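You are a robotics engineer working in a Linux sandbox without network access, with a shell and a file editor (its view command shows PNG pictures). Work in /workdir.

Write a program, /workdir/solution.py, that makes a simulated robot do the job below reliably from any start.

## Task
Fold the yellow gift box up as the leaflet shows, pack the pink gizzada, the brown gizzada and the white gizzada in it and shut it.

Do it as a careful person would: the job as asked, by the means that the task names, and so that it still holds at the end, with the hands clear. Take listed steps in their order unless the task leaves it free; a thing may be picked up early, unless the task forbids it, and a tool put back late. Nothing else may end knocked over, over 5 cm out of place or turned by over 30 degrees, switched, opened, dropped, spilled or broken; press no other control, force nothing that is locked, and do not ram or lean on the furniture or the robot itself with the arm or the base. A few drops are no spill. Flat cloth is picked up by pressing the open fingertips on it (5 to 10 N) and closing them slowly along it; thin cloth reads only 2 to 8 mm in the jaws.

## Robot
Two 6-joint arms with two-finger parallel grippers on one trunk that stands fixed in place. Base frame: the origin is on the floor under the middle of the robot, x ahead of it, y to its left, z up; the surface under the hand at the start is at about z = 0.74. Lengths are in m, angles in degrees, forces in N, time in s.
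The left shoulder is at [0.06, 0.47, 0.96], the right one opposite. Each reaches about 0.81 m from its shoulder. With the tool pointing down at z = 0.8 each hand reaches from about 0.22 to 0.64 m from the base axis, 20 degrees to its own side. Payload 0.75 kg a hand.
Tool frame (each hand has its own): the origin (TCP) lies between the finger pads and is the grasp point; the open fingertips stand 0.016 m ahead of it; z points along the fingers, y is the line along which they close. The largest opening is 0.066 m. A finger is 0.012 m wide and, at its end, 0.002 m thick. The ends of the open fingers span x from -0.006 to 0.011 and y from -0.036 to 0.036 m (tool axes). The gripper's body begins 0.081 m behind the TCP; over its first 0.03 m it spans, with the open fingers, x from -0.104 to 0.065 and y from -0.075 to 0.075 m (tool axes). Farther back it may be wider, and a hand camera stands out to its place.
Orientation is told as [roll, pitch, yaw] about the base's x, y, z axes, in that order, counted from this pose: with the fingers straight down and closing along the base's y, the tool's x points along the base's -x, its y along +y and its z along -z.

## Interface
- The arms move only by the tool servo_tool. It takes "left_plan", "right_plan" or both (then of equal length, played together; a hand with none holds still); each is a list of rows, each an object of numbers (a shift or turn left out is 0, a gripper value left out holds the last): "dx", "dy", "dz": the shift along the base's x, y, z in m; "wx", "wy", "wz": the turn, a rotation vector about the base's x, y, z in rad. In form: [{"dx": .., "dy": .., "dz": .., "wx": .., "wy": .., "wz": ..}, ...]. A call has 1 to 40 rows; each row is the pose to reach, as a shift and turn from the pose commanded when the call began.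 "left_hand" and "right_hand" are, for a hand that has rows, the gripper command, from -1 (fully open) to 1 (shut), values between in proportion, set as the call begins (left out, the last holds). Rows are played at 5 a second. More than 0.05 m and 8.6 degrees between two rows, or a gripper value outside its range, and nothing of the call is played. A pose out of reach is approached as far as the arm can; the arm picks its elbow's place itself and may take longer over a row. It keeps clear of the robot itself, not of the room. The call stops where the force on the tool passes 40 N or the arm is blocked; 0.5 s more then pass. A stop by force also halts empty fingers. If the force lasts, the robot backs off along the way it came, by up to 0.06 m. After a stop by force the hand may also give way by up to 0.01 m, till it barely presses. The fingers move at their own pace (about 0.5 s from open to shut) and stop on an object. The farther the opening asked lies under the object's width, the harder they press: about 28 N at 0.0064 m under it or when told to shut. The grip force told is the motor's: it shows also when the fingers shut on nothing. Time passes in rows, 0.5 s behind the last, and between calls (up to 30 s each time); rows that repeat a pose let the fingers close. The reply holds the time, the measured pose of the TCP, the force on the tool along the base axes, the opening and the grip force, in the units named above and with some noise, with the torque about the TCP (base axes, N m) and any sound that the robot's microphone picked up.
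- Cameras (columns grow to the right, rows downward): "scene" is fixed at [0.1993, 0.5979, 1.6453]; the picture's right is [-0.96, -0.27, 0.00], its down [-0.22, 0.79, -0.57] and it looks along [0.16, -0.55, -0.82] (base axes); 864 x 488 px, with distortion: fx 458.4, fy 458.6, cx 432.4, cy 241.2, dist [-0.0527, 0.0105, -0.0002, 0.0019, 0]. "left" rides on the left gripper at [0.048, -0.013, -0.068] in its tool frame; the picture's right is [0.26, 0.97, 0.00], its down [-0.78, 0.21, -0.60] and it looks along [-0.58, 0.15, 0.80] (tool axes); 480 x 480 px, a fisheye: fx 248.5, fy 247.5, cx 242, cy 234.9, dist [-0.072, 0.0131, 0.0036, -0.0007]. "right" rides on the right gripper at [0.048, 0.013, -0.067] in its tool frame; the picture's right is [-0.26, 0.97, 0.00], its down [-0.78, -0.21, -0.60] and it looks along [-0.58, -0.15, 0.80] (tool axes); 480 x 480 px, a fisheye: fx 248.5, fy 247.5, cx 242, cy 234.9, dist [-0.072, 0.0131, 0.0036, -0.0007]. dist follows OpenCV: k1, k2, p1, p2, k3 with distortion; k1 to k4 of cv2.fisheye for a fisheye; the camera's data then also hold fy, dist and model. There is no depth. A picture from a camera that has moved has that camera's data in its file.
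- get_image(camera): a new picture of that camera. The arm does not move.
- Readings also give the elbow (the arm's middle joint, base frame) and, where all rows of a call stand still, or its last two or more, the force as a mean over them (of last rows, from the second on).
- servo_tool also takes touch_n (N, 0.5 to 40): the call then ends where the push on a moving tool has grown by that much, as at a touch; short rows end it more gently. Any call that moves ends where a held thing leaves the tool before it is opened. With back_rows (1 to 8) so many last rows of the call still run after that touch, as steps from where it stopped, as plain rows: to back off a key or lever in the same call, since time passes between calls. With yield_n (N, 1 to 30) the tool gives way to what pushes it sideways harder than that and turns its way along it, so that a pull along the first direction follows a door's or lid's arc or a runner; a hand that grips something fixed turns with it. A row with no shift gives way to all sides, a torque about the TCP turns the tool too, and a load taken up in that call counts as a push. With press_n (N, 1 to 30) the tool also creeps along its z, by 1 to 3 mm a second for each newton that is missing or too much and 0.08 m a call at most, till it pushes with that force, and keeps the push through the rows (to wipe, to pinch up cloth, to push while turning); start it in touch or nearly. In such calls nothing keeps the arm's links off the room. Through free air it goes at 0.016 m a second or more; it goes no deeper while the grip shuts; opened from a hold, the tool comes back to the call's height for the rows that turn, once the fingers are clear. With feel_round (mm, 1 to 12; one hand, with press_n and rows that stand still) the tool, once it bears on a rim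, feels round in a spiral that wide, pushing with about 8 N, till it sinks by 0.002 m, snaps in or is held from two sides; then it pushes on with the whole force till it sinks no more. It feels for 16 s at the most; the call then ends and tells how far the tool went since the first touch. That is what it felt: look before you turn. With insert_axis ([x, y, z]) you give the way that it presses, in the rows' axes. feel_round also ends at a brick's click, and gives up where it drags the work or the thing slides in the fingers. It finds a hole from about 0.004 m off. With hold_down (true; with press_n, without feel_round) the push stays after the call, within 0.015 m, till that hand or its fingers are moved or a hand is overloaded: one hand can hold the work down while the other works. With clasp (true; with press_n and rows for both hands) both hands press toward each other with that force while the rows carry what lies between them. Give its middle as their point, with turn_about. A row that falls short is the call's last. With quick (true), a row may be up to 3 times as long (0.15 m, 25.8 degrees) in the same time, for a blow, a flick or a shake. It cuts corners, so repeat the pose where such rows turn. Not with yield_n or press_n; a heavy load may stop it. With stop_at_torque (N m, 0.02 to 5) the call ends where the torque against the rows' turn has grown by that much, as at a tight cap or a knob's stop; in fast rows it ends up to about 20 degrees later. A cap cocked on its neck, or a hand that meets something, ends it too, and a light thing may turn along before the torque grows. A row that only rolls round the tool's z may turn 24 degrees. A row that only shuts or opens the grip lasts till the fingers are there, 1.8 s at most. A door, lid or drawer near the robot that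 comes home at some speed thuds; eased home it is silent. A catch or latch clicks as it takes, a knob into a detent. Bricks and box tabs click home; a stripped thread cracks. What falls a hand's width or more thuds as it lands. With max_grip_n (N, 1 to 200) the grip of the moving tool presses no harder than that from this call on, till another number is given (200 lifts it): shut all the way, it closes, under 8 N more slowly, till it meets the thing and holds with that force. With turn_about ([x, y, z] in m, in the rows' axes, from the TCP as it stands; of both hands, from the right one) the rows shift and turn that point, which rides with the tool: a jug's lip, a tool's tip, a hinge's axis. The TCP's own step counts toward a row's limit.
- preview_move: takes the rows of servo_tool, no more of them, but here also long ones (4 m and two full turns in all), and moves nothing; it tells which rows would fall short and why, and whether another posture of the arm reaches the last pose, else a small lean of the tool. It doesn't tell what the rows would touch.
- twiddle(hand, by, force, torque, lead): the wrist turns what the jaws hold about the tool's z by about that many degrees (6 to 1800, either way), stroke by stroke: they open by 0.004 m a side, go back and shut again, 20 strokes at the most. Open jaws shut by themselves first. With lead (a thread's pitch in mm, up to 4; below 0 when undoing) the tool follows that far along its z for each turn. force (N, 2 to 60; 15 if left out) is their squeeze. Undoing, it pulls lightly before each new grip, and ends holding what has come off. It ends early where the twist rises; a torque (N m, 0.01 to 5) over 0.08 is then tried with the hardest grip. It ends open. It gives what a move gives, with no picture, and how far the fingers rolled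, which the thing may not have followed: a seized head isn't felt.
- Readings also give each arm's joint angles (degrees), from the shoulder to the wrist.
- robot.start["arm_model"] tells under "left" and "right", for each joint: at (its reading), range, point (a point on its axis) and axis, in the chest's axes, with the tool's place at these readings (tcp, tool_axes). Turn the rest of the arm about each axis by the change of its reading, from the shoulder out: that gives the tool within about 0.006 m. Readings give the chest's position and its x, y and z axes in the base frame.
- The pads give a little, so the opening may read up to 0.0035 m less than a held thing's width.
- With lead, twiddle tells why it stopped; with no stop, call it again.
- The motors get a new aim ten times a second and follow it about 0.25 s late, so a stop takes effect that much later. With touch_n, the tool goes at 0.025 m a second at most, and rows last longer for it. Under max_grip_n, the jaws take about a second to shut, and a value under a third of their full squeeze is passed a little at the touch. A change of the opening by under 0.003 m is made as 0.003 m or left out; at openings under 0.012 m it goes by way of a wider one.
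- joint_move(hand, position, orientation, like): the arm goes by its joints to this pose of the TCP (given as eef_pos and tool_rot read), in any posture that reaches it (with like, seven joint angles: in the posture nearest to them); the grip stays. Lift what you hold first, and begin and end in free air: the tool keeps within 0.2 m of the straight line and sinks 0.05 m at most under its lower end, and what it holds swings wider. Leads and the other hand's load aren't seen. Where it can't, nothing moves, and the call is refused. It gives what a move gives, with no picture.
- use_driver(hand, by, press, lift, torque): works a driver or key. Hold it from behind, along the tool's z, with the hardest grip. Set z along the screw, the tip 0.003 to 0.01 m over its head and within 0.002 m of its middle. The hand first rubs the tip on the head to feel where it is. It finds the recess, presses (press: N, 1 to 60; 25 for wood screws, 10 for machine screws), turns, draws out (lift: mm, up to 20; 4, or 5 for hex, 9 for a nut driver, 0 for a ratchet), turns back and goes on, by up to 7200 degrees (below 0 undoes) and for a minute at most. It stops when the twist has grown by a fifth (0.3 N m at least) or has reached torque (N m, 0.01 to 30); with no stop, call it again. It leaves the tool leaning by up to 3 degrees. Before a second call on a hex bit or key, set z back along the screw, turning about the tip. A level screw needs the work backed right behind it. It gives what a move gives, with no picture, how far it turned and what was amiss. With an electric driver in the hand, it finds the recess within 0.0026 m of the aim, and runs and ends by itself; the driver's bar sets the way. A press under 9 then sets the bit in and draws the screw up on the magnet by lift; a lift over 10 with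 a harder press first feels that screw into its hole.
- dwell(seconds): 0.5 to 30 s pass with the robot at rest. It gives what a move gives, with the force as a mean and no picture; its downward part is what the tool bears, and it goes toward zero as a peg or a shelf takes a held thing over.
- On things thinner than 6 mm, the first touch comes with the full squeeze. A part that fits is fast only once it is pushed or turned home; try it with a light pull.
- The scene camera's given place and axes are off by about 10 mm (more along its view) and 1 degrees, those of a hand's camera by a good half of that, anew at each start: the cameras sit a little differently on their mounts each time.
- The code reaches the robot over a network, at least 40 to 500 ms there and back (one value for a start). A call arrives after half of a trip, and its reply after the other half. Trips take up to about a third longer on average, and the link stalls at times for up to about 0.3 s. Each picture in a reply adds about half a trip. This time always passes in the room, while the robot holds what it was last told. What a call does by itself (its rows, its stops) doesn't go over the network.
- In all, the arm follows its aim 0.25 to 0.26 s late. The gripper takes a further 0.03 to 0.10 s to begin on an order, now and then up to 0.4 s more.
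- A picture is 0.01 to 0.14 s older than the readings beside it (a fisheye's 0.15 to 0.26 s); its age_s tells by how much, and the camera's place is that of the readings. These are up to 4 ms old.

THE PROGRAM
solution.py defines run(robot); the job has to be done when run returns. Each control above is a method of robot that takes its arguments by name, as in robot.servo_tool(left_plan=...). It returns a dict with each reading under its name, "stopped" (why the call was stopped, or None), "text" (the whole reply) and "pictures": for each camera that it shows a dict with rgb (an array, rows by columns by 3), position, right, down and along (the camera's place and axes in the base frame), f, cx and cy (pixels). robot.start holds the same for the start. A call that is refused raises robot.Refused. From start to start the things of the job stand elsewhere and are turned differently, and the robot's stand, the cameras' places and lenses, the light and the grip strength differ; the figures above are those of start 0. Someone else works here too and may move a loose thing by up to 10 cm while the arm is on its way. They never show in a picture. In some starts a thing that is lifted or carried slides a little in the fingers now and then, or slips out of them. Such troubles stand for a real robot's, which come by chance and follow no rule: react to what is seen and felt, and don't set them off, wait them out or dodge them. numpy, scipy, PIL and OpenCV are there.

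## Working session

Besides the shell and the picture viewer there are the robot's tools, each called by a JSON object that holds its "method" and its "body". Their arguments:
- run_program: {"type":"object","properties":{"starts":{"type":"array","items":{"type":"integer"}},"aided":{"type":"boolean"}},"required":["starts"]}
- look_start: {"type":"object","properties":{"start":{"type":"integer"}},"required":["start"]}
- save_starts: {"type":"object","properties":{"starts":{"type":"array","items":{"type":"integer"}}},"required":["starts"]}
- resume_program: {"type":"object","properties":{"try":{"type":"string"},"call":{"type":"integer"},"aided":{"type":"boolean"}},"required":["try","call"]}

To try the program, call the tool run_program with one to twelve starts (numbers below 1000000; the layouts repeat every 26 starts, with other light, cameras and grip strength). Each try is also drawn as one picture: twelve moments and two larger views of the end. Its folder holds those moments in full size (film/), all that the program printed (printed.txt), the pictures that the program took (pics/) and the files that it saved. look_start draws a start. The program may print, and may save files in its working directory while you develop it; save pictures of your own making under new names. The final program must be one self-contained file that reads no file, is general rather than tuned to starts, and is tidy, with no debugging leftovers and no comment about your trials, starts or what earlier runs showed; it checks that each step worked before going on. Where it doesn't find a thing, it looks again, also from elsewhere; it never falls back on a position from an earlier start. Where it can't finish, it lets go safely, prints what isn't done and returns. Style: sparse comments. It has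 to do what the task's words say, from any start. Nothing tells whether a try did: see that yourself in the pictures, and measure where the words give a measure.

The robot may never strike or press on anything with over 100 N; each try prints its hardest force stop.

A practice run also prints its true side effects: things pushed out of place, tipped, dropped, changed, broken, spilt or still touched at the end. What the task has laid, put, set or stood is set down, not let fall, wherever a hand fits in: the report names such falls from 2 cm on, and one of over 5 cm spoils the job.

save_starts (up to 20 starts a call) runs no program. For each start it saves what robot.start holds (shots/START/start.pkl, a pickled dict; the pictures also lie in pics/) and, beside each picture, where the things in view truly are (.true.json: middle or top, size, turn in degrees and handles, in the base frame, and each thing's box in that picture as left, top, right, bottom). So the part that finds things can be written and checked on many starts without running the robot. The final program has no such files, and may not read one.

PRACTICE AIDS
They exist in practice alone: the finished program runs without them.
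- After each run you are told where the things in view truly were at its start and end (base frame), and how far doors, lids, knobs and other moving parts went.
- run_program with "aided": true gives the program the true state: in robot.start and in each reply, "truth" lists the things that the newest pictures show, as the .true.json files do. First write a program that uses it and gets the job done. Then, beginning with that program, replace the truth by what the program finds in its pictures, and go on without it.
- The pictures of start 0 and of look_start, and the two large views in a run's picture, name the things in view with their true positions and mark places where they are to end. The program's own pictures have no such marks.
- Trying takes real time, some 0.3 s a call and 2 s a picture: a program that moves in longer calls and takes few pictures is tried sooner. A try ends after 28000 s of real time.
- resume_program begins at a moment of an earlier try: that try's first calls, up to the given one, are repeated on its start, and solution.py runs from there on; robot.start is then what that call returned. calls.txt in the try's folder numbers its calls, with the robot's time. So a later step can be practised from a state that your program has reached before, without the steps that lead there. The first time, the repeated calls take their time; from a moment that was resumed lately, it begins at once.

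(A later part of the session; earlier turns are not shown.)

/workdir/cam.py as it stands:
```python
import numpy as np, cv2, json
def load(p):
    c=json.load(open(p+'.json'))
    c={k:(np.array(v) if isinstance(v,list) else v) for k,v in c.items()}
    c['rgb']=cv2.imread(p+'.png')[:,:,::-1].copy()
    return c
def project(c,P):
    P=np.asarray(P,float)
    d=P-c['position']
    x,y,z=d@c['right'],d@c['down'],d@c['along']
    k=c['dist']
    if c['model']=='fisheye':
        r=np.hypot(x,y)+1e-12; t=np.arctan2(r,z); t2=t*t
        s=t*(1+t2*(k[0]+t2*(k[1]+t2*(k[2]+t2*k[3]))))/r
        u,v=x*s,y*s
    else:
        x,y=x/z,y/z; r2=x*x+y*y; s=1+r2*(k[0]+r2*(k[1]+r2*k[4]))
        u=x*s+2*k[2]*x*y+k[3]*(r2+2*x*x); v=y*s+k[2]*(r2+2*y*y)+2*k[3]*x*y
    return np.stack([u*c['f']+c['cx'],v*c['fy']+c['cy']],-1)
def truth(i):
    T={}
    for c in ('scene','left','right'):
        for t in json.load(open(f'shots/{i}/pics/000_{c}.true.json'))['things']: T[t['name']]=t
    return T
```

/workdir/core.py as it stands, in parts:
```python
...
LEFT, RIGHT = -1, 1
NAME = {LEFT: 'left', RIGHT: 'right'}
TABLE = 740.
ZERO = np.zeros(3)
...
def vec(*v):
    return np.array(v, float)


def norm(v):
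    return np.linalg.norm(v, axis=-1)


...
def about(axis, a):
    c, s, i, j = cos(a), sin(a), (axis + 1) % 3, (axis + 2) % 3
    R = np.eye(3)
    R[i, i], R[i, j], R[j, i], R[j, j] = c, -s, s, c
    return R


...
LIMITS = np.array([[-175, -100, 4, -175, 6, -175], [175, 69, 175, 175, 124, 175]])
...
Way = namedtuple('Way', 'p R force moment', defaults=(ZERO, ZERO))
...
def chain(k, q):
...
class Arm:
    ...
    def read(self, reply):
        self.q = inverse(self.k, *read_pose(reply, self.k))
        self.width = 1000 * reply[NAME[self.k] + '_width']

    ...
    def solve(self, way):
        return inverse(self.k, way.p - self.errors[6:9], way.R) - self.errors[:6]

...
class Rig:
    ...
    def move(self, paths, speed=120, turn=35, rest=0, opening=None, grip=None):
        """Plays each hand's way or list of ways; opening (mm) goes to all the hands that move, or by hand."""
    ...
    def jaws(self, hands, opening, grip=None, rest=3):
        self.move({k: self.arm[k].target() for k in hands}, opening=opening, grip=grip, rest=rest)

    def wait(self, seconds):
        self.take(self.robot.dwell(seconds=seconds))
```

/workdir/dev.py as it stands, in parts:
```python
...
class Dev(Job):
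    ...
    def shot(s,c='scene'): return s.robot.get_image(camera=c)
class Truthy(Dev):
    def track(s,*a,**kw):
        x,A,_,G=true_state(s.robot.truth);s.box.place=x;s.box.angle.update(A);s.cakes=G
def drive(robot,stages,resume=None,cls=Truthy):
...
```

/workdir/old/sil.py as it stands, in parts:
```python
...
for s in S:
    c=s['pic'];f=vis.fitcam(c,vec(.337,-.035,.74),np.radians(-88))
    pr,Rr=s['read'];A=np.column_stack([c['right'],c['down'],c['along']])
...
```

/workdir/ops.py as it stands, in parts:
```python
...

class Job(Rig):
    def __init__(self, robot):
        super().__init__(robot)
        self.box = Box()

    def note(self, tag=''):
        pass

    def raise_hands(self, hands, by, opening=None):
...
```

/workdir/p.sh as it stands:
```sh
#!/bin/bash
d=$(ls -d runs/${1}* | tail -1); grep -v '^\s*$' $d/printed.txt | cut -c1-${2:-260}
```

View /workdir/m.png

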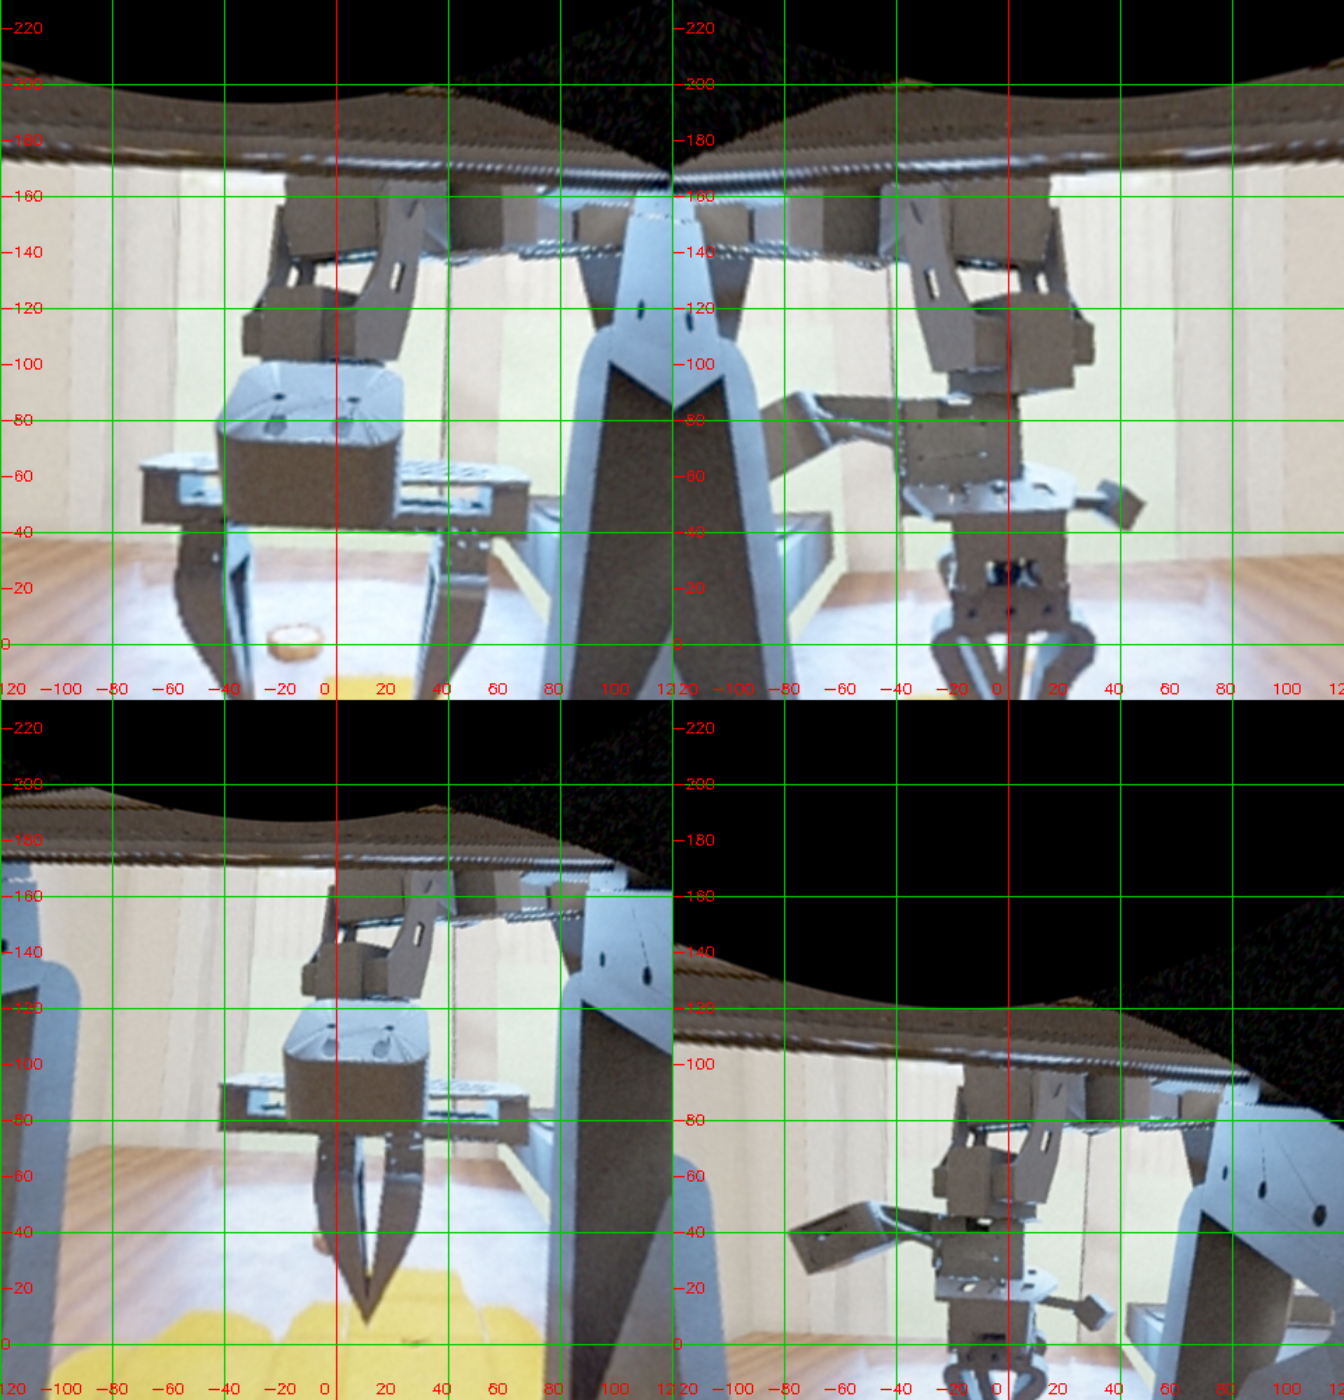

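```bash
cd /workdir && sed -i 's/np.radians(-88))/-88)/' old/sil.py && PYTHONPATH=.:$PYTHONPATH python3 old/sil.py | head -c 1500
```

```text
223 0.4609295430200667 [ 5.7 -2.3 -1.3] [ 0.3 -0.2 -0. ]
cam in right tool [-265.8   16.4 -149.1]
215 0.46774580862420606 [ 5.8 -2.1 -1.2] [ 0.3 -0.2  0. ]
cam in right tool [ -14.4 -265.  -148. ]
217 0.47555815595918716 [ 5.7 -2.5 -1.2] [ 0.2 -0.2  0. ]
cam in right tool [-264.4   12.4 -147.1]
215 0.46791223192989295 [ 5.6 -2.4 -1.1] [ 0.3 -0.2 -0. ]
cam in right tool [  14.9  266.9 -147.8]
```

View /workdir/m.png

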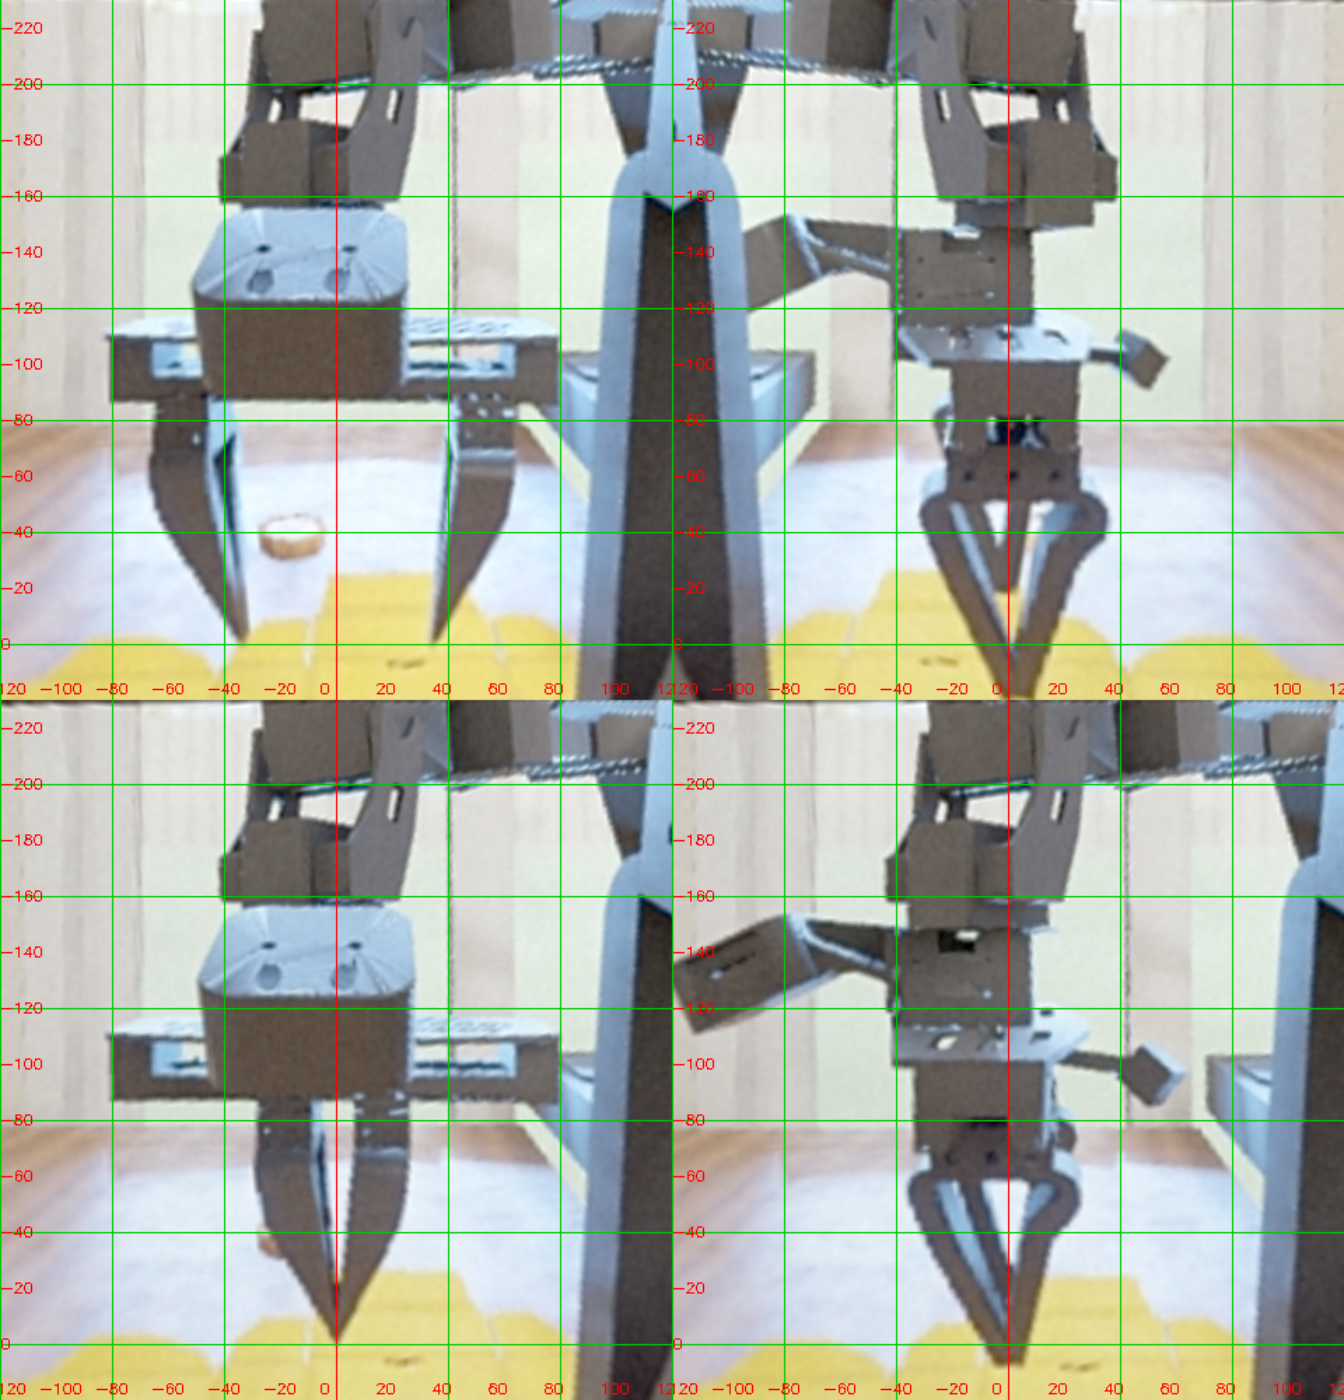

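```bash
cd /workdir && cat > blank.py <<'E'
from core import *

# ---------------------------------------------------------------- the box (x along it, y toward the lid)

CARD = 3.
WALL_Y, SIDE_X, EAR_X, WING_X, WALL, LID, TOP, INNER = 51.6, 108.2, 105., 97., 48., 99.5, 6.9, 46.


def mirrored(half):
    return half + [(-x, y) for x, y in half[::-1]]


# panel: (the panel that carries it, a point of its crease, the crease's axis and sense, outline on the flat blank)
PANELS = {
    'floor': (None, (0, 0), 0, 1, mirrored([(108.2, -51.6), (108.2, 51.6)])),
    'F': ('floor', (0, -51.6), 0, -1, mirrored([(105, -99.6), (105, -51.6)])),
    'B': ('floor', (0, 51.6), 0, 1, mirrored([(105, 51.6), (105, 99.6)])),
    'L': ('B', (0, 99.6), 0, 1, mirrored([(97, 99.6), (97, 199.1)])),
    'T': ('L', (0, 199.1), 0, 1, mirrored([(92.4, 199.1), (92.4, 222), (86, 236), (73, 241.5)])),
}
for side, sign in (('l', LEFT), ('r', RIGHT)):
    for part, carrier, crease, shape in (
            ('fe', 'F', 105, [(105, -97.5), (128, -97.5), (151, -83), (151, -57), (147, -52.5), (105, -52.5)]),
            ('be', 'B', 105, [(105, 52.5), (147, 52.5), (151, 57), (151, 83), (128, 97.5), (105, 97.5)]),
            ('w', 'L', 97, [(97, 101), (112, 107), (126, 125), (137, 153), (137, 178), (97, 194)]),
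            ('o', 'floor', 108.2, [(108.2, -51.6), (156.3, -51.6), (156.3, 51.6), (108.2, 51.6)]),
            ('t', side + 'o', 156.3, [(156.3, -48.5), (163.2, -48.5), (163.2, 48.5), (156.3, 48.5)]),
            ('i', side + 't', 163.2, [(163.2, -48.5), (209, -46), (209, 46), (163.2, 48.5)])):
        PANELS[side + part] = (carrier, (sign * crease, 0), 1, -sign, [(sign * x, y) for x, y in shape[::sign]])
HINGES = list(PANELS)[1:]


def folded(angle):
    """For each panel, the turn and shift that take it from the flat blank to its place."""
    poses = {'floor': (np.eye(3), ZERO)}
    for name in HINGES:
        carrier, point, axis, sense, _ = PANELS[name]
        (R, t), turn, point = poses[carrier], about(axis, sense * angle[name]), vec(*point, CARD / 2)
        poses[name] = R @ turn, t + R @ (point - turn @ point)
    return poses


class Box:
    def __init__(self):
        self.place, self.angle = vec(0, 0, 0), dict.fromkeys(HINGES, 0.)

    @property
    def yaw(self):
        return self.place[2]

    def world(self, p):
        return p @ about(2, self.yaw).T + vec(*self.place[:2], TABLE)

    def local(self, p):
        return (p - vec(*self.place[:2], TABLE)) @ about(2, self.yaw)

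    def point(self, panel, p, **angles):
        R, t = folded({**self.angle, **angles})[panel]
        return R @ p + t

    def way(self, k, p, facing=0, tilt=0, lean=0, finger=0, force=ZERO, corner=True):
        """A way in the box's frame, told for the right hand and mirrored for the left.

        facing: bearing of the camera's side of the hand; tilt: slope of the closing line; lean: turn about that line.
        p and force belong to the lowest corner of a fingertip that lies finger mm along the closing line."""
        R = about(2, facing) @ about(0, tilt) @ about(1, lean) @ np.diag([1., -1, -1])
        arm = R @ vec(np.clip(lean, -6, 6) * corner, finger, 0)
        M = about(2, self.yaw) @ np.diag([k, 1., 1])
        force = M @ force
        return Way(self.world((p - arm) * vec(k, 1, 1)), M @ R @ np.diag([1., k, 1]), force, np.cross(M @ arm, force))
E
cat > geo.py <<'E'
from blank import *
from scipy.spatial import ConvexHull
from functools import lru_cache
np.set_printoptions(precision=1,suppress=True,linewidth=200)
def bx(x,y,z): return np.array([(a,b,c) for a in x for b in y for c in z],float)
class Part:
    def __init__(s,V):
        h=ConvexHull(V);s.V=V[h.vertices];s.E=np.unique(h.equations.round(6),axis=0);s.T=V[h.simplices]
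        e={tuple(sorted((t[i],t[i-1]))) for t in h.simplices for i in range(3)}
        s.P=np.concatenate([np.linspace(V[a],V[b],int(norm(V[a]-V[b])/6)+2) for a,b in e])
    def dist(s,P): return (P@s.E[:,:3].T+s.E[:,3]).max(1).min()
@lru_cache(None)
def parts(k,w):
    D={}
    for s,n in ((1,'f+'),(-1,'f-')):
        V=np.r_[bx((-6,6),(0,2),(0,)),bx((-20,20),(0,20),(-40,)),bx((-29,29),(2,26),(-60,)),bx((-29,29),(4,28),(-68,)),bx((-22,22),(5,28),(-97,))]
        V[:,1]=s*(V[:,1]+w/2);D[n]=Part(V)
    D['rail']=Part(bx((-32,23),(-75,75),(-97,-118)))
    D['body']=Part(np.r_[bx((-40,20),(-26,26),(-118,)),bx((-38,38),(-38,38),(-160,-235))])
    D['d405']=Part(np.array([(x,y,z) for y in(-23,23) for x,z in((-40,-147),(-76,-153),(-108,-135),(-100,-107),(-66,-125),(-40,-128))],float))
    D['cam']=Part(np.array([(x,k*12+y,z) for y in(-12,12) for x,z in((22,-104),(22,-98),(50,-84),(63,-96),(48,-111))],float))
    return D
def _pts(poly):
    poly=np.array(poly,float)
    e=np.concatenate([np.linspace(a,b,int(norm(a-b)/2)+2) for a,b in zip(poly,np.roll(poly,-1,0))])
    g=np.mgrid[poly[:,0].min():poly[:,0].max():3,poly[:,1].min():poly[:,1].max():3].reshape(2,-1).T
    g=g[[cv2.pointPolygonTest(poly.astype(np.float32),tuple(p),False)>0 for p in g]]
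    p=np.r_[e,g];return np.c_[p,np.full(len(p),1.5)]
PTS={n:_pts(v[4]) for n,v in PANELS.items()}
ARM={k:Arm.__new__(Arm) for k in NAME}
for k,a in ARM.items(): a.k=k;a.errors=np.zeros(15)
def mkbox(x=360,y=0,**A):
    b=Box();b.place=vec(x,y,-90)
    for n,v in A.items():
        for m in ([n] if n in HINGES else ['l'+n,'r'+n]): b.angle[m]=v
    return b
def forearm(k,way):
    q=ARM[k].solve(way);J=chain(k,q)[3];return np.linspace(J[3],J[2],12)
def clear(box,hands,leaf=270):
    """hands: {k:(way,width)} -> {label: clearance}"""
    F=folded(box.angle);W={n:box.world(PTS[n]@F[n][0].T+F[n][1]) for n in PTS};out={}
    for k,(way,w) in hands.items():
        h=NAME[k][0].upper();D=parts(k,round(w))
        for n,P in W.items():
            Q=(P-way.p)@way.R
            for m,part in D.items():
                lo,hi=part.V.min(0)-30,part.V.max(0)+30;q=Q[((Q>lo)&(Q<hi)).all(1)]
                if len(q): out[f'{h}.{m}/{n}']=part.dist(q)-1.5
        for m,part in D.items():
            V=part.V@way.R.T+way.p
            if m[0]!='f': out[f'{h}.{m}/table']=V[:,2].min()-TABLE
            else: out[f'{h}.{m}/table']=V[part.V[:,2]<-30][:,2].min()-TABLE+15
            out[f'{h}.{m}/stand']=np.maximum(V[:,0]-185,V[:,2]-880).min()+10
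            out[f'{h}.{m}/leaflet']=(box.place[0]+leaf+.3*(V[:,2]-TABLE)-V[:,0]).min()
        q=ARM[k].solve(way);m=np.minimum(q-LIMITS[0],LIMITS[1]-q);out[f'{h}.joint{m.argmin()+1}']=m.min()*2
    if len(hands)==2:
        for k in NAME:
            (a,wa),(b,wb)=hands[k],hands[-k]
            for m,p in parts(k,round(wa)).items():
                Q=(p.P@a.R.T+a.p-b.p)@b.R
                for n,o in parts(-k,round(wb)).items():
                    key=f'L.{m}/R.{n}' if k==LEFT else f'L.{n}/R.{m}';out[key]=min(out.get(key,1e9),o.dist(Q))
            for n,o in parts(-k,round(wb)).items(): out[f'{NAME[k][0].upper()}.arm/{n}']=o.dist((forearm(k,a)-b.p)@b.R)-30
    return out
def worst(c,lim=12,skip=(),n=8): return ' '.join(f'{k}={v:.0f}' for k,v in sorted(c.items(),key=lambda x:x[1]) if v<lim and not any(s in k for s in skip))[:n*22]
def low(c,skip=()): return min(v for k,v in c.items() if not any(s in k for s in skip))
def render(box,hands,az=20,el=25,size=420,scale=1.,centre=(0,0,80)):
    V=about(0,el-90)@about(2,-az);T=[];F=folded(box.angle)
    for n,v in PANELS.items():
        p=np.c_[v[4],np.full(len(v[4]),1.5)]@F[n][0].T+F[n][1];c=p.mean(0)
        T+=[(np.array([c,a,b]),(40,200,240),(1,2)) for a,b in zip(p,np.roll(p,-1,0))]
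    for k,(way,w) in hands.items():
        for part in parts(k,round(w)).values(): T+=[(box.local(t@way.R.T+way.p),(200,140,110) if k==LEFT else (120,130,200),None) for t in part.T]
    im=np.full((size,size,3),255,np.uint8);Z=np.full((size,size),-1e9);yy,xx=np.mgrid[:size,:size]
    for t,col,e in T:
        u=(t-centre)@V.T*scale*[1,-1,1]+[size/2,size/2,0];n=np.cross(u[1]-u[0],u[2]-u[0])
        if abs(n[2])<1e-6: continue
        m=np.zeros((size,size),np.uint8);cv2.fillConvexPoly(m,np.int32(u[:,:2]*8),1,8,3);m=m>0
        z=np.clip(u[0,2]-(n[0]*(xx[m]-u[0,0])+n[1]*(yy[m]-u[0,1]))/n[2],u[:,2].min(),u[:,2].max());ok=z>Z[m];n/=norm(n)
        i=(yy[m][ok],xx[m][ok]);Z[i]=z[ok];im[i]=np.array(col)*(.5+.5*abs(n@[.3,-.5,.81]))
    return im
def show(frames,views=((0,5),(90,5),(25,40)),**kw):
    cv2.imwrite('m.png',np.vstack([np.hstack([render(b,h,*v,**kw) for v in views]) for b,h in frames]))
E
cat > old/g1.py <<'E'
from geo import *
fr=[]
for B in (0,60,120):
    b=mkbox(F=15,B=B,L=6)
    p=b.point('T',vec(78,210,-2))
    h={LEFT:(b.way(LEFT,(50,-10,3),0,15,45),0),RIGHT:(b.way(RIGHT,p,0,0,50),0)}
    print(B,worst(clear(b,h)));fr.append((b,h))
show(fr,scale=.8)
E
export PYTHONPATH=.:$PYTHONPATH; time python3 old/g1.py
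```

```text
0 R.f+/T=-3 R.f-/T=-3 L.f-/floor=-0 L.f+/floor=0 R.f+/L=2 R.rail/leaflet=3 R.f+/rw=6 R.f-/L=10 R.joint2=10 L.joint6=10
60 R.f-/T=-7 R.f+/T=-3 L.f-/floor=-0 L.f+/floor=0 R.f+/L=8 R.f-/L=8 L.joint6=10
120 L.d405/T=-19 L.body/lw=-13 L.rail/lw=-12 L.rail/L=-5 L.f+/lw=-4 L.f+/L=-4 R.f+/T=-1 L.f-/floor=-0 L.f+/floor=0 L.body/L=1 R.f-/T=2 L.d405/L=4 L.d405/lw=7 R.f+/L=8 R.f-/L=8 L.bo
real	0m1.944s
user	0m1.938s
sys	0m0.105s
```

View /workdir/m.png

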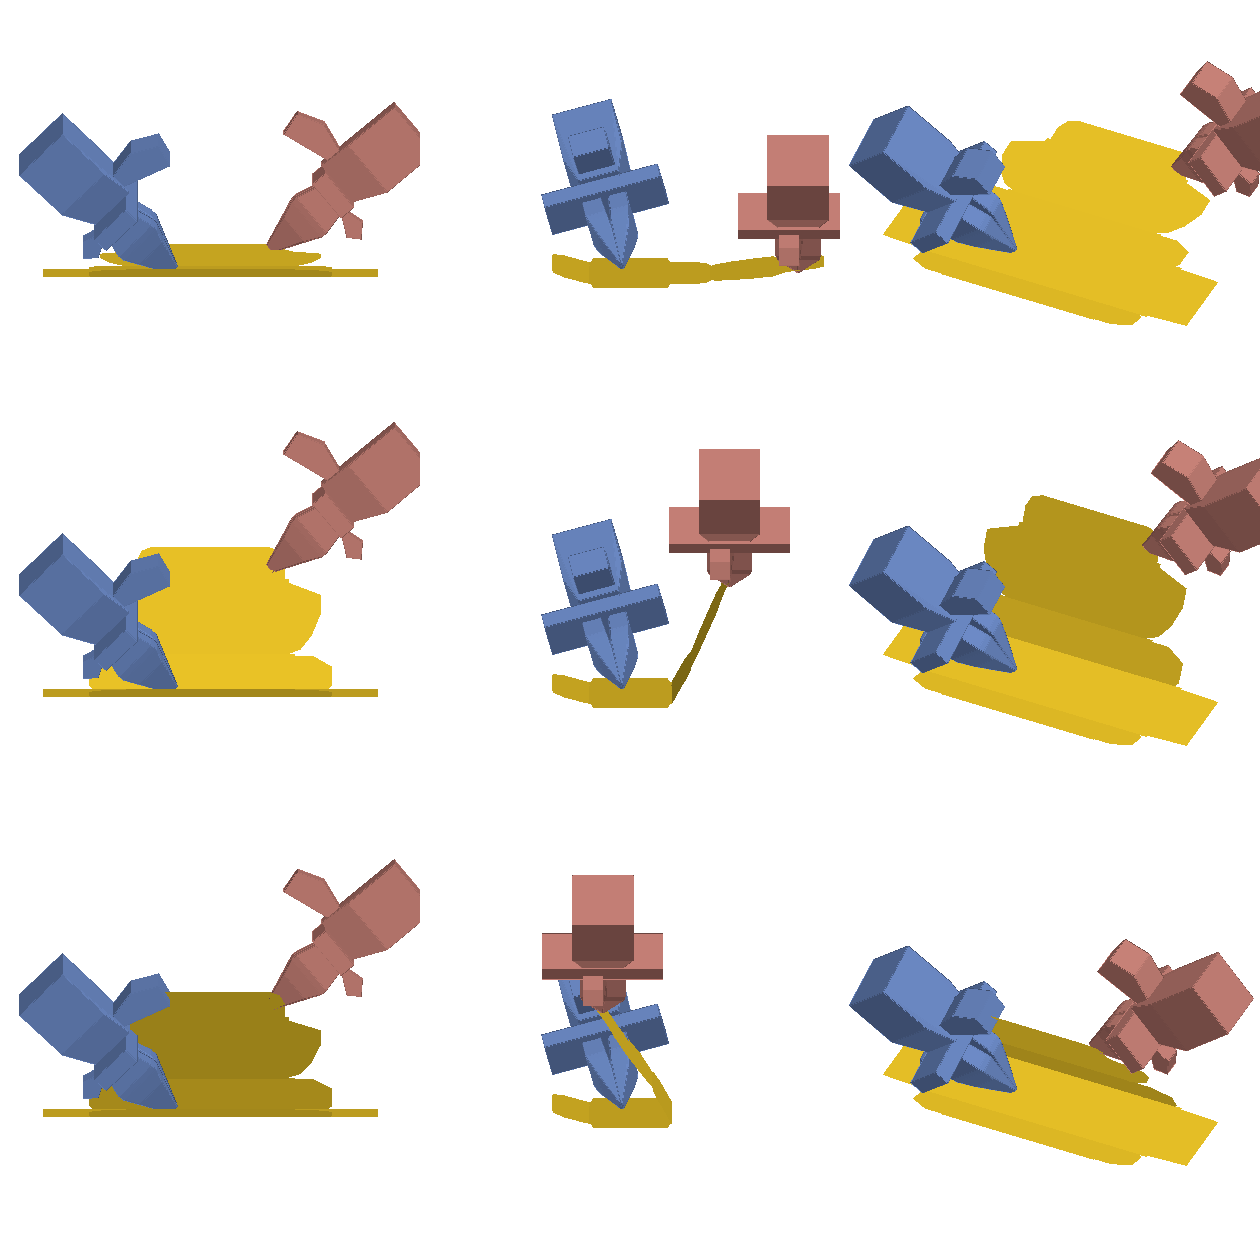

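```bash
cd /workdir && python3 - <<'E'
s=open('blank.py').read()
s+='''
    def grasp(self, k, panel, x, y, bearing, back=0, force=ZERO, **angles):
        """A way with the pads on both faces of a panel; x, y and the bearing of the wrist are told on the flat blank."""
        turn, shift = folded({**self.angle, **angles})[panel]
        R = turn @ about(2, bearing) @ np.array([[0, 0, -1.], [1, 0, 0], [0, -1, 0]])
        p = turn @ vec(x, y, CARD / 2) + shift - back * R[:, 2]
        M = about(2, self.yaw) @ np.diag([k, 1., 1])
        return Way(self.world(p * vec(k, 1, 1)), M @ R @ np.diag([1., k, 1]), M @ force)
'''
open('blank.py','w').write(s)
E
cat > old/g1.py <<'E'
from geo import *
import itertools
for B,w,pv,back,op in ((18,30,0,35,66),(18,30,0,0,66),(18,30,0,0,3),(40,20,10,0,3),(70,8,25,0,3),(100,0,35,0,3),(125,0,35,0,3),(148,0,35,0,3)):
  for bx_,by in ((360,0),):
    b=mkbox(bx_,by,F=15,B=B,rw=w)
    h={RIGHT:(b.grasp(RIGHT,'rw',112,158,pv,back),op)}
    print(B,ARM[1].solve(h[1][0]).round(),worst(clear(b,h),25,('f+/rw','f-/rw')))
R=[]
for x,y,f,t,l in itertools.product((20,45,70),(0,15),(-40,-20,0,20,40),(10,20,30),(20,30,40)):
    b=mkbox(F=15,B=105,L=5);h={LEFT:(b.way(LEFT,(x,y,3),f,t,l),0)};c=clear(b,h);R.append((low(c,('/floor',)),x,y,f,t,l,worst(c,30,('/floor',),4)))
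for r in sorted(R)[::-1][:8]: print(r)
for r in [r for r in sorted(R)[::-1] if r[2]==15][:5]: print(r)
E
export PYTHONPATH=.:$PYTHONPATH; time python3 old/g1.py
```

```text
18 [ 19.  43.  99.  94.  50. 114.] 
18 [ 23.  48.  94.  96.  48. 114.] R.rail/table=16 R.d405/ri=25
18 [ 23.  48.  94.  96.  48. 114.] R.f+/L=13 R.f-/L=13 R.rail/table=16 R.d405/ri=25
40 [21. 45. 97. 97. 57. 92.] R.f+/L=11 R.f-/L=11
70 [ 23.  37. 102.  87.  57.  68.] R.f+/L=9 R.f-/L=9
100 [ 30.  25. 118.  95.  42.  34.] R.f+/L=8 R.f-/L=8
125 [ 39.  24. 135. 142.  44. -26.] R.f+/L=8 R.f-/L=8
148 [ 49.  37. 141. 169.  70. -63.] R.body/stand=-14 R.f+/L=8 R.f-/L=8 R.rail/table=10 R.joint4=11
(np.float64(4.748905818485312), 70, 0, -40, 30, 30, 'L.rail/L=5 L.rail/T=7 L.rail/lw=7 L.d405/T=12 L.d405/L=12 L.f-/F=14 L.cam/F=15 L.cam/lfe')
(np.float64(4.59580522778235), 20, 0, -40, 30, 30, 'L.rail/L=5 L.rail/T=7 L.d405/L=12 L.d405/T=12 L.f-/F=14 L.cam/F=15 L.body/stand=16 L.rai')
(np.float64(4.364401150300424), 45, 0, -40, 30, 30, 'L.rail/L=4 L.rail/T=7 L.d405/L=11 L.d405/T=12 L.f-/F=14 L.cam/F=15 L.body/stand=16 L.rai')
(np.float64(4.054781582879585), 20, 0, -20, 30, 40, 'L.rail/L=4 L.rail/T=8 L.cam/lfe=9 L.cam/F=9 L.rail/F=10 L.rail/lw=10 L.f-/F=11 L.body/st')
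(np.float64(4.025698461250023), 70, 0, -20, 30, 40, 'L.rail/lw=4 L.rail/L=7 L.cam/lfe=10 L.rail/lfe=11 L.f-/F=11 L.f-/lfe=11 L.f-/lo=12 L.rai')
(np.float64(3.971785744661119), 45, 0, -20, 30, 40, 'L.rail/L=4 L.rail/lw=7 L.rail/T=8 L.cam/lfe=9 L.rail/F=10 L.f-/F=11 L.cam/F=11 L.body/st')
(np.float64(2.8879859173467537), 20, 0, -40, 20, 40, 'L.rail/L=3 L.rail/T=7 L.d405/T=9 L.body/stand=10 L.cam/F=11 L.f-/F=15 L.d405/L=16 L.rail')
(np.float64(2.613084946646836), 70, 0, -40, 20, 40, 'L.rail/lw=3 L.d405/T=8 L.body/stand=10 L.cam/lfe=11 L.cam/F=13 L.rail/L=14 L.f-/F=15 L.d')
(np.float64(0.863638383414866), 70, 15, -40, 30, 40, 'L.body/stand=1 L.rail/lw=2 L.rail/L=6 L.cam/lfe=7 L.rail/F=7 L.cam/F=10 L.d405/T=12 L.f-')
(np.float64(0.863638383414866), 45, 15, -40, 30, 40, 'L.body/stand=1 L.rail/L=2 L.rail/T=7 L.cam/lfe=7 L.cam/F=7 L.rail/F=7 L.rail/lw=9 L.d405')
(np.float64(0.863638383414866), 20, 15, -40, 30, 40, 'L.body/stand=1 L.rail/L=2 L.rail/T=7 L.cam/F=7 L.rail/F=8 L.d405/T=12 L.f-/F=13 L.d405/L')
(np.float64(-4.016504489196116), 70, 15, -40, 30, 30, 'L.rail/L=-4 L.rail/lw=-2 L.rail/T=-1 L.d405/L=2 L.d405/T=3 L.rail/F=14 L.body/stand=16 L')
(np.float64(-4.088962605595924), 20, 15, -40, 30, 30, 'L.rail/L=-4 L.rail/T=-1 L.d405/L=2 L.d405/T=3 L.rail/F=14 L.body/stand=16 L.f+/L=17 L.ca')
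real	0m1.637s
user	0m1.722s
sys	0m0.033s
```

```bash
cd /workdir && cat > old/g1.py <<'E'
from geo import *
import itertools
for B,w,pv,y in itertools.product((148,),(0,-12),(15,25,35),(158,172)):
    b=mkbox(395,0,F=15,B=B,rw=w)
    h={RIGHT:(b.grasp(RIGHT,'rw',112,y,pv),3)}
    print(w,pv,y,ARM[1].solve(h[1][0]).round(),worst(clear(b,h),25,('f+/rw','f-/rw','f+/L','f-/L')))
R=[]
for x,y,f,t,l in itertools.product((20,50),(0,),(-40,-20,0,20),(10,15,20,25),(20,30,40)):
    b=mkbox(350,F=15,B=88,L=5);h={LEFT:(b.way(LEFT,(x,y,3),f,t,l),0)};c=clear(b,h);R.append((round(low(c,('/floor','f+/','f-/'))),x,y,f,t,l,worst(c,30,('/floor',),4)))
for r in sorted(R)[::-1][:8]: print(r)
E
export PYTHONPATH=.:$PYTHONPATH; time python3 old/g1.py
```

```text
0 15 158 [ 31.  46. 127. 133.  78. -54.] R.rail/table=-9 R.d405/table=2 R.rail/ri=13 R.f-/ri=19 R.f-/rt=25
0 15 172 [ 32.  44. 130. 134.  78. -55.] R.rail/table=-1 R.d405/table=9 R.rail/ri=24
0 25 158 [ 36.  42. 133. 147.  72. -57.] R.rail/table=1 R.d405/table=14
0 25 172 [ 38.  40. 135. 149.  73. -58.] R.rail/table=8 R.d405/table=22
0 35 158 [ 43.  38. 136. 163.  66. -61.] R.rail/table=10 R.body/stand=21 R.joint4=24
0 35 172 [ 45.  36. 138. 165.  67. -61.] R.body/stand=9 R.rail/table=17 R.joint4=20 R.f+/T=24 R.f-/T=24
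-12 15 158 [ 29.  39. 125. 121.  64. -47.] R.rail/table=13 R.rail/ri=21
-12 15 172 [ 30.  37. 128. 122.  64. -48.] R.rail/table=21 R.rail/ri=25
-12 25 158 [ 34.  35. 131. 135.  57. -53.] R.rail/table=23
-12 25 172 [ 36.  33. 133. 137.  57. -53.] 
-12 35 158 [ 41.  31. 134. 153.  50. -61.] 
-12 35 172 [ 42.  29. 136. 155.  50. -61.] R.f+/T=24 R.f-/T=24
(20, 50, 0, -20, 25, 30, 'L.f-/F=18 L.rail/L=20 L.cam/lfe=21 L.cam/F=21 L.rail/F=23 L.joint5=23 L.rail/lw=25 L.bod')
(20, 20, 0, -20, 25, 30, 'L.f-/F=19 L.rail/L=20 L.cam/F=21 L.rail/F=23 L.cam/lfe=23 L.joint5=26 L.body/stand=27 L.')
(18, 50, 0, -40, 25, 30, 'L.f-/F=17 L.cam/F=18 L.rail/L=23 L.rail/F=26 L.body/stand=27 L.cam/lfe=28')
(18, 50, 0, -40, 20, 30, 'L.rail/L=18 L.f-/F=20 L.cam/F=22 L.rail/lw=25 L.rail/T=26 L.d405/L=28 L.d405/T=28')
(18, 20, 0, -40, 25, 30, 'L.f-/F=17 L.cam/F=18 L.rail/L=23 L.rail/F=26 L.body/stand=27')
(18, 20, 0, -40, 20, 30, 'L.rail/L=18 L.f-/F=20 L.cam/F=22 L.rail/T=27 L.d405/L=28 L.d405/T=28')
(17, 50, 0, -40, 25, 20, 'L.rail/L=17 L.f-/F=21 L.d405/L=21 L.rail/T=24 L.d405/T=26 L.cam/F=26')
(17, 20, 0, -40, 25, 20, 'L.rail/L=17 L.f-/F=21 L.d405/L=21 L.rail/T=24 L.cam/F=26 L.d405/T=26')
real	0m0.769s
user	0m0.895s
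sys	0m0.044s
```

```bash
cd /workdir && cat > old/g1.py <<'E'
from geo import *
import itertools
R=[]
for xr,lr,x,y,f,t,l in itertools.product((30,),(25,35),(5,),(10,20),(-40,-20,0,20),(-10,0,10),(30,40)):
    c={}
    for F,yy,z in ((15,-106,3),(60,-80,34),(90,-55,40),(125,-30,32)):
        b=mkbox(350,F=F,B=50,L=3);h={LEFT:(b.way(LEFT,(x,y,3),f,t,l),0),RIGHT:(b.way(RIGHT,(xr,yy,z),0,3,lr,33),66)}
        for k,v in clear(b,h).items(): c[k]=min(v,c.get(k,1e9))
    sk=('L.f+/floor','L.f-/floor','R.f+/F','R.f+/rfe','R.f-/floor','R.f+/floor')
    R.append((round(low(c,sk)),xr,lr,x,y,f,t,l,worst(c,30,sk,5)))
for r in sorted(R)[::-1][:10]: print(r)
E
export PYTHONPATH=.:$PYTHONPATH; time python3 old/g1.py
```

```text
(9, 30, 35, 5, 20, -20, -10, 30, 'L.f-/F=9 L.d405/R.d405=10 R.f-/F=10 L.rail/L=11 L.rail/lw=12 L.cam/F=14 L.f-/R.f-=17 L.rail/B=17 L.d405/R.rail')
(5, 30, 35, 5, 10, 20, 10, 40, 'L.rail/F=5 L.rail/lfe=6 L.rail/L=8 L.d405/R.d405=9 L.f-/F=9 R.f-/F=10 L.cam/lbe=20 R.joint5=20 R.rail/stand=21')
(5, 30, 35, 5, 10, 0, 0, 40, 'L.f-/F=5 L.d405/R.d405=7 L.cam/F=9 L.rail/L=9 L.cam/lfe=10 R.f-/F=10 L.rail/F=11 L.rail/lw=14 L.rail/B=19 R.jo')
(5, 30, 25, 5, 20, -20, -10, 30, 'L.d405/R.d405=5 L.d405/R.rail=6 L.f-/F=9 R.f-/F=10 L.rail/L=11 L.d405/R.f-=11 L.rail/lw=12 L.cam/F=14 L.d405/R')
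(4, 30, 35, 5, 20, 0, 0, 40, 'L.rail/L=4 L.d405/R.d405=7 L.rail/lw=9 R.f-/F=10 L.rail/F=11 L.f-/F=15 L.cam/F=19 L.rail/B=19 L.cam/lfe=20 L.f')
(3, 30, 35, 5, 20, 20, 10, 40, 'L.rail/L=3 L.rail/F=8 L.d405/R.d405=9 L.rail/lfe=10 R.f-/F=10 L.cam/lbe=15 L.f+/B=15 L.f+/L=15 L.cam/B=17 L.f-')
(2, 30, 35, 5, 20, 0, 10, 40, 'L.rail/F=2 L.d405/R.d405=7 L.f-/F=7 R.f-/F=10 L.cam/F=11 L.cam/lfe=13 L.rail/L=13 L.rail/lw=20 R.joint5=20 R.r')
(2, 30, 35, 5, 20, -40, -10, 30, 'L.f-/F=2 L.cam/F=8 R.f-/F=10 L.d405/R.d405=11 L.f-/R.f-=15 L.f+/F=17 L.rail/R.f+=18 L.cam/lfe=19 L.joint5=19 L')
(2, 30, 35, 5, 10, -20, -10, 30, 'L.f-/F=2 L.d405/R.d405=4 R.f-/F=10 L.cam/F=12 L.f-/R.f-=16 L.d405/R.rail=16 L.rail/L=17 L.cam/lfe=17 L.rail/lb')
(2, 30, 25, 5, 20, -40, -10, 30, 'L.d405/R.d405=2 L.f-/F=2 L.cam/F=8 L.body/R.d405=9 L.d405/R.rail=10 R.f-/F=10 L.rail/R.f+=11 L.rail/R.rail=12 ')
real	0m4.416s
user	0m4.526s
sys	0m0.052s
```

```bash
cd /workdir && python3 - <<'E'
s=open('ops.py').read()
i=s.index('class Job')
s='from blank import *\n\n\n'+s[i:]
open('ops.py','w').write(s)
E
cat > solution.py <<'E'
import sys; sys.path.insert(0,'/workdir')
from dev import *
def rock(j):
    j.track();b=j.box;F=b.angle['F']
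    j.move({RIGHT:b.way(RIGHT,(200,100,150),0,0,50)})
    w=lambda F,back=0,up=0:(lambda x:Way(x.p+(0,0,up),x.R))(b.grasp(LEFT,'F',15,-76,-70,back,F=F))
    j.move({LEFT:[w(F,50),w(F)]},opening=30);j.note()
    j.jaws([LEFT],0,200);j.note('grip')
    for a in (5,10,15,20,25):
        j.move({LEFT:w(F-a)},rest=2);j.shot('right');j.note(a)
        print([(t['name'][16:],t['centre'][2]) for t in j.robot.truth if t['name'][16:] in('lid','tuck flap','right lid wing')])
    j.wait(5);j.shot('right');j.note('dwell')
    j.move({LEFT:w(F)},rest=2);j.jaws([LEFT],30);j.shot('right');j.note('free')
def run(robot): drive(robot,[rock],resume=('022_start22',26))
E
cat > old/g1.py <<'E'
from geo import *
for F in (71,46):
  for br in (-70,-110):
    b=mkbox(368,-34,F=F);h={LEFT:(b.grasp(LEFT,'F',15,-76,br),3)}
    print(ARM[-1].solve(h[-1][0]).round(),worst(clear(b,h),25))
E
export PYTHONPATH=.:$PYTHONPATH; time python3 old/g1.py
```

```text
[ 66.  38.  94. -21.  23.  -9.] L.f-/F=-0 L.f+/F=-0 L.f+/floor=18 L.f-/floor=18 L.rail/stand=23
[ 72.  68.  34. -23.  92. -13.] L.f-/F=-0 L.f+/F=-0 L.joint2=2 L.f+/floor=18 L.f-/floor=18 L.rail/stand=24
[ 77.  42. 100. -87.  34.  54.] L.body/stand=-16 L.rail/stand=-14 L.d405/stand=-6 L.f+/F=-0 L.f-/F=-0 L.f+/floor=18 L.f-/floor=18
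[ 80.  66.  47. -45.  86.  10.] L.body/stand=-16 L.rail/stand=-12 L.f+/F=-0 L.f-/F=-0 L.joint2=5 L.f+/floor=18 L.f-/floor=18 L.d405/stand=21 L.cam/stand=23 L.rail/table=25
real	0m0.637s
user	0m0.623s
sys	0m0.092s
```

```bash
cd /workdir && sed -i 's/15,-76,-70,back/15,-76,-58,back/; s/(5,10,15,20,25)/(5,10,15,20)/' solution.py
```

```text
(no output)
```

{"method": "resume_program", "body": {"try": "runs/022_start22", "call": 26, "aided": true}}

```text
start 22: the program ran to its end; ended at 53 s after 1 calls; force stops 0; side effects: none; picture: runs/025_start22/film.png
truly, at the start (base frame, m): yellow gift box middle [0.337, -0.035, 0.741], turned -88.0 degrees; pink gizzada middle [0.285, 0.345, 0.749], turned -114.0 degrees; yellow gift box inside top [0.341, -0.035, 0.743], turned -88.0 degrees; brown gizzada middle [0.434, 0.212, 0.749], turned -131.0 degrees; white gizzada middle [0.42, -0.29, 0.749], turned 139.0 degrees; yellow gift box right outer wall middle [0.341, -0.167, 0.741], turned to -0.0 degrees (shut 90.0, open 0.0); yellow gift box right front ear middle [0.267, -0.165, 0.741], turned to -0.0 degrees (shut 90.0, open 0.0); yellow gift box right wall top middle [0.342, -0.195, 0.741], turned to 0.0 degrees (shut 90.0, open 0.0); yellow gift box left inner wall middle [0.33, 0.151, 0.741], turned to 0.0 degrees (shut 90.0, open 0.0); yellow gift box right inner wall middle [0.343, -0.221, 0.741], turned to 0.0 degrees (shut 90.0, open 0.0); yellow gift box left wall top middle [0.331, 0.125, 0.741], turned to 0.0 degrees (shut 90.0, open 0.0); yellow gift box right back ear middle [0.415, -0.159, 0.741], turned to 0.0 degrees (shut 90.0, open 0.0); yellow gift box front wall middle [0.261, -0.038, 0.741], turned to 0.0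 degrees (shut 90.0, open 0.0); yellow gift box left back ear middle [0.406, 0.095, 0.741], turned to 0.0 degrees (shut 90.0, open 0.0); yellow gift box left outer wall middle [0.332, 0.098, 0.741], turned to -0.0 degrees (shut 90.0, open 0.0); yellow gift box back wall middle [0.412, -0.032, 0.741], turned to -0.0 degrees (shut 90.0, open 0.0)
truly, at the end (base frame, m): yellow gift box middle [0.368, -0.034, 0.742], turned -87.0 degrees; pink gizzada middle [0.285, 0.345, 0.749], turned -114.0 degrees; yellow gift box inside top [0.372, -0.034, 0.743], turned -87.0 degrees; brown gizzada middle [0.434, 0.212, 0.749], turned -131.0 degrees; white gizzada middle [0.42, -0.29, 0.749], turned 139.0 degrees; yellow gift box back wall middle [0.443, -0.03, 0.742], turned to 0.2 degrees (shut 90.0, open 0.0); yellow gift box front wall middle [0.309, -0.037, 0.764], turned to 70.9 degrees (shut 90.0, open 0.0); yellow gift box lid middle [0.517, -0.026, 0.742], turned to -0.0 degrees (shut 90.0, open 0.0); yellow gift box left back ear middle [0.435, 0.097, 0.742], turned to 0.1 degrees (shut 90.0, open 0.0); yellow gift box left outer wall middle [0.36, 0.098, 0.742], turned to 0.6 degrees (shut 90.0, open 0.0); yellow gift box right back ear middle [0.449, -0.157, 0.742], turned to 0.0 degrees (shut 90.0, open 0.0); yellow gift box right outer wall middle [0.375, -0.166, 0.742], turned to 0.6 degrees (shut 90.0, open 0.0); yellow gift box left front ear middle [0.302, 0.09, 0.763], turned to 0.0 degrees (shut 90.0, open 0.0); yellow gift box left lid wing middle [0.512, 0.088, 0.742], turned to 0.0 degrees (shut 90.0, open 0.0); yellow gift box left wall top middle [0.359, 0.126, 0.742], turned to -0.0 degrees (shut 90.0, open 0.0); yellow gift box right front ear middle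 [0.316, -0.164, 0.763], turned to 0.0 degrees (shut 90.0, open 0.0)
truly, parts that move: yellow gift box right outer wall turns from 90 (shut) to 0 (open) degrees: -0 at the start, -0 to 0.6 on the way, 0.6 at the end; yellow gift box right front ear turns from 90 (shut) to 0 (open) degrees: -0 at the start, -0 to -0 on the way, 0 at the end; yellow gift box right wall top turns from 90 (shut) to 0 (open) degrees: 0 at the start, 0 to 0 on the way, 0 at the end; yellow gift box left inner wall turns from 90 (shut) to 0 (open) degrees: 0 at the start, 0 to 0 on the way, 0 at the end; yellow gift box right inner wall turns from 90 (shut) to 0 (open) degrees: 0 at the start, 0 to 0 on the way, 0 at the end; yellow gift box left wall top turns from 90 (shut) to 0 (open) degrees: 0 at the start, 0 to 0 on the way, -0 at the end; yellow gift box right back ear turns from 90 (shut) to 0 (open) degrees: 0 at the start, 0 to 0 on the way, 0 at the end; yellow gift box front wall turns from 90 (shut) to 0 (open) degrees: 0 at the start, 0 to 70.9 on the way, 70.9 at the end
```

```bash
cd /workdir && ./p.sh 025
```

```text
Traceback (most recent call last):
  File "/workdir/dev.py", line 54, in drive
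    eval(st,dict(globals(),j=job)) if isinstance(st,str) else st(job)
                                                              ~~^^^^^
  File "solution.py", line 7, in rock
    j.move({LEFT:[w(F,50),w(F)]},opening=30);j.note()
    ~~~~~~^^^^^^^^^^^^^^^^^^^^^^^^^^^^^^^^^^
  File "/workdir/core.py", line 198, in move
    raise Trouble(f'the {NAME[k]} hand cannot reach there')
core.Trouble: the left hand cannot reach there
27 exc | l [-2 40 67] e[-2  6  1] w0 | r [198 100 155] e[2 0 0] w66 | box d[0. 0.] 0.0 F=71
```

```bash
cd /workdir && sed -i 's/15,-76,-58,back/15,-76,-80,back/; s/(5,10,15,20)/(5,10,15)/' solution.py
```

```text
(no output)
```

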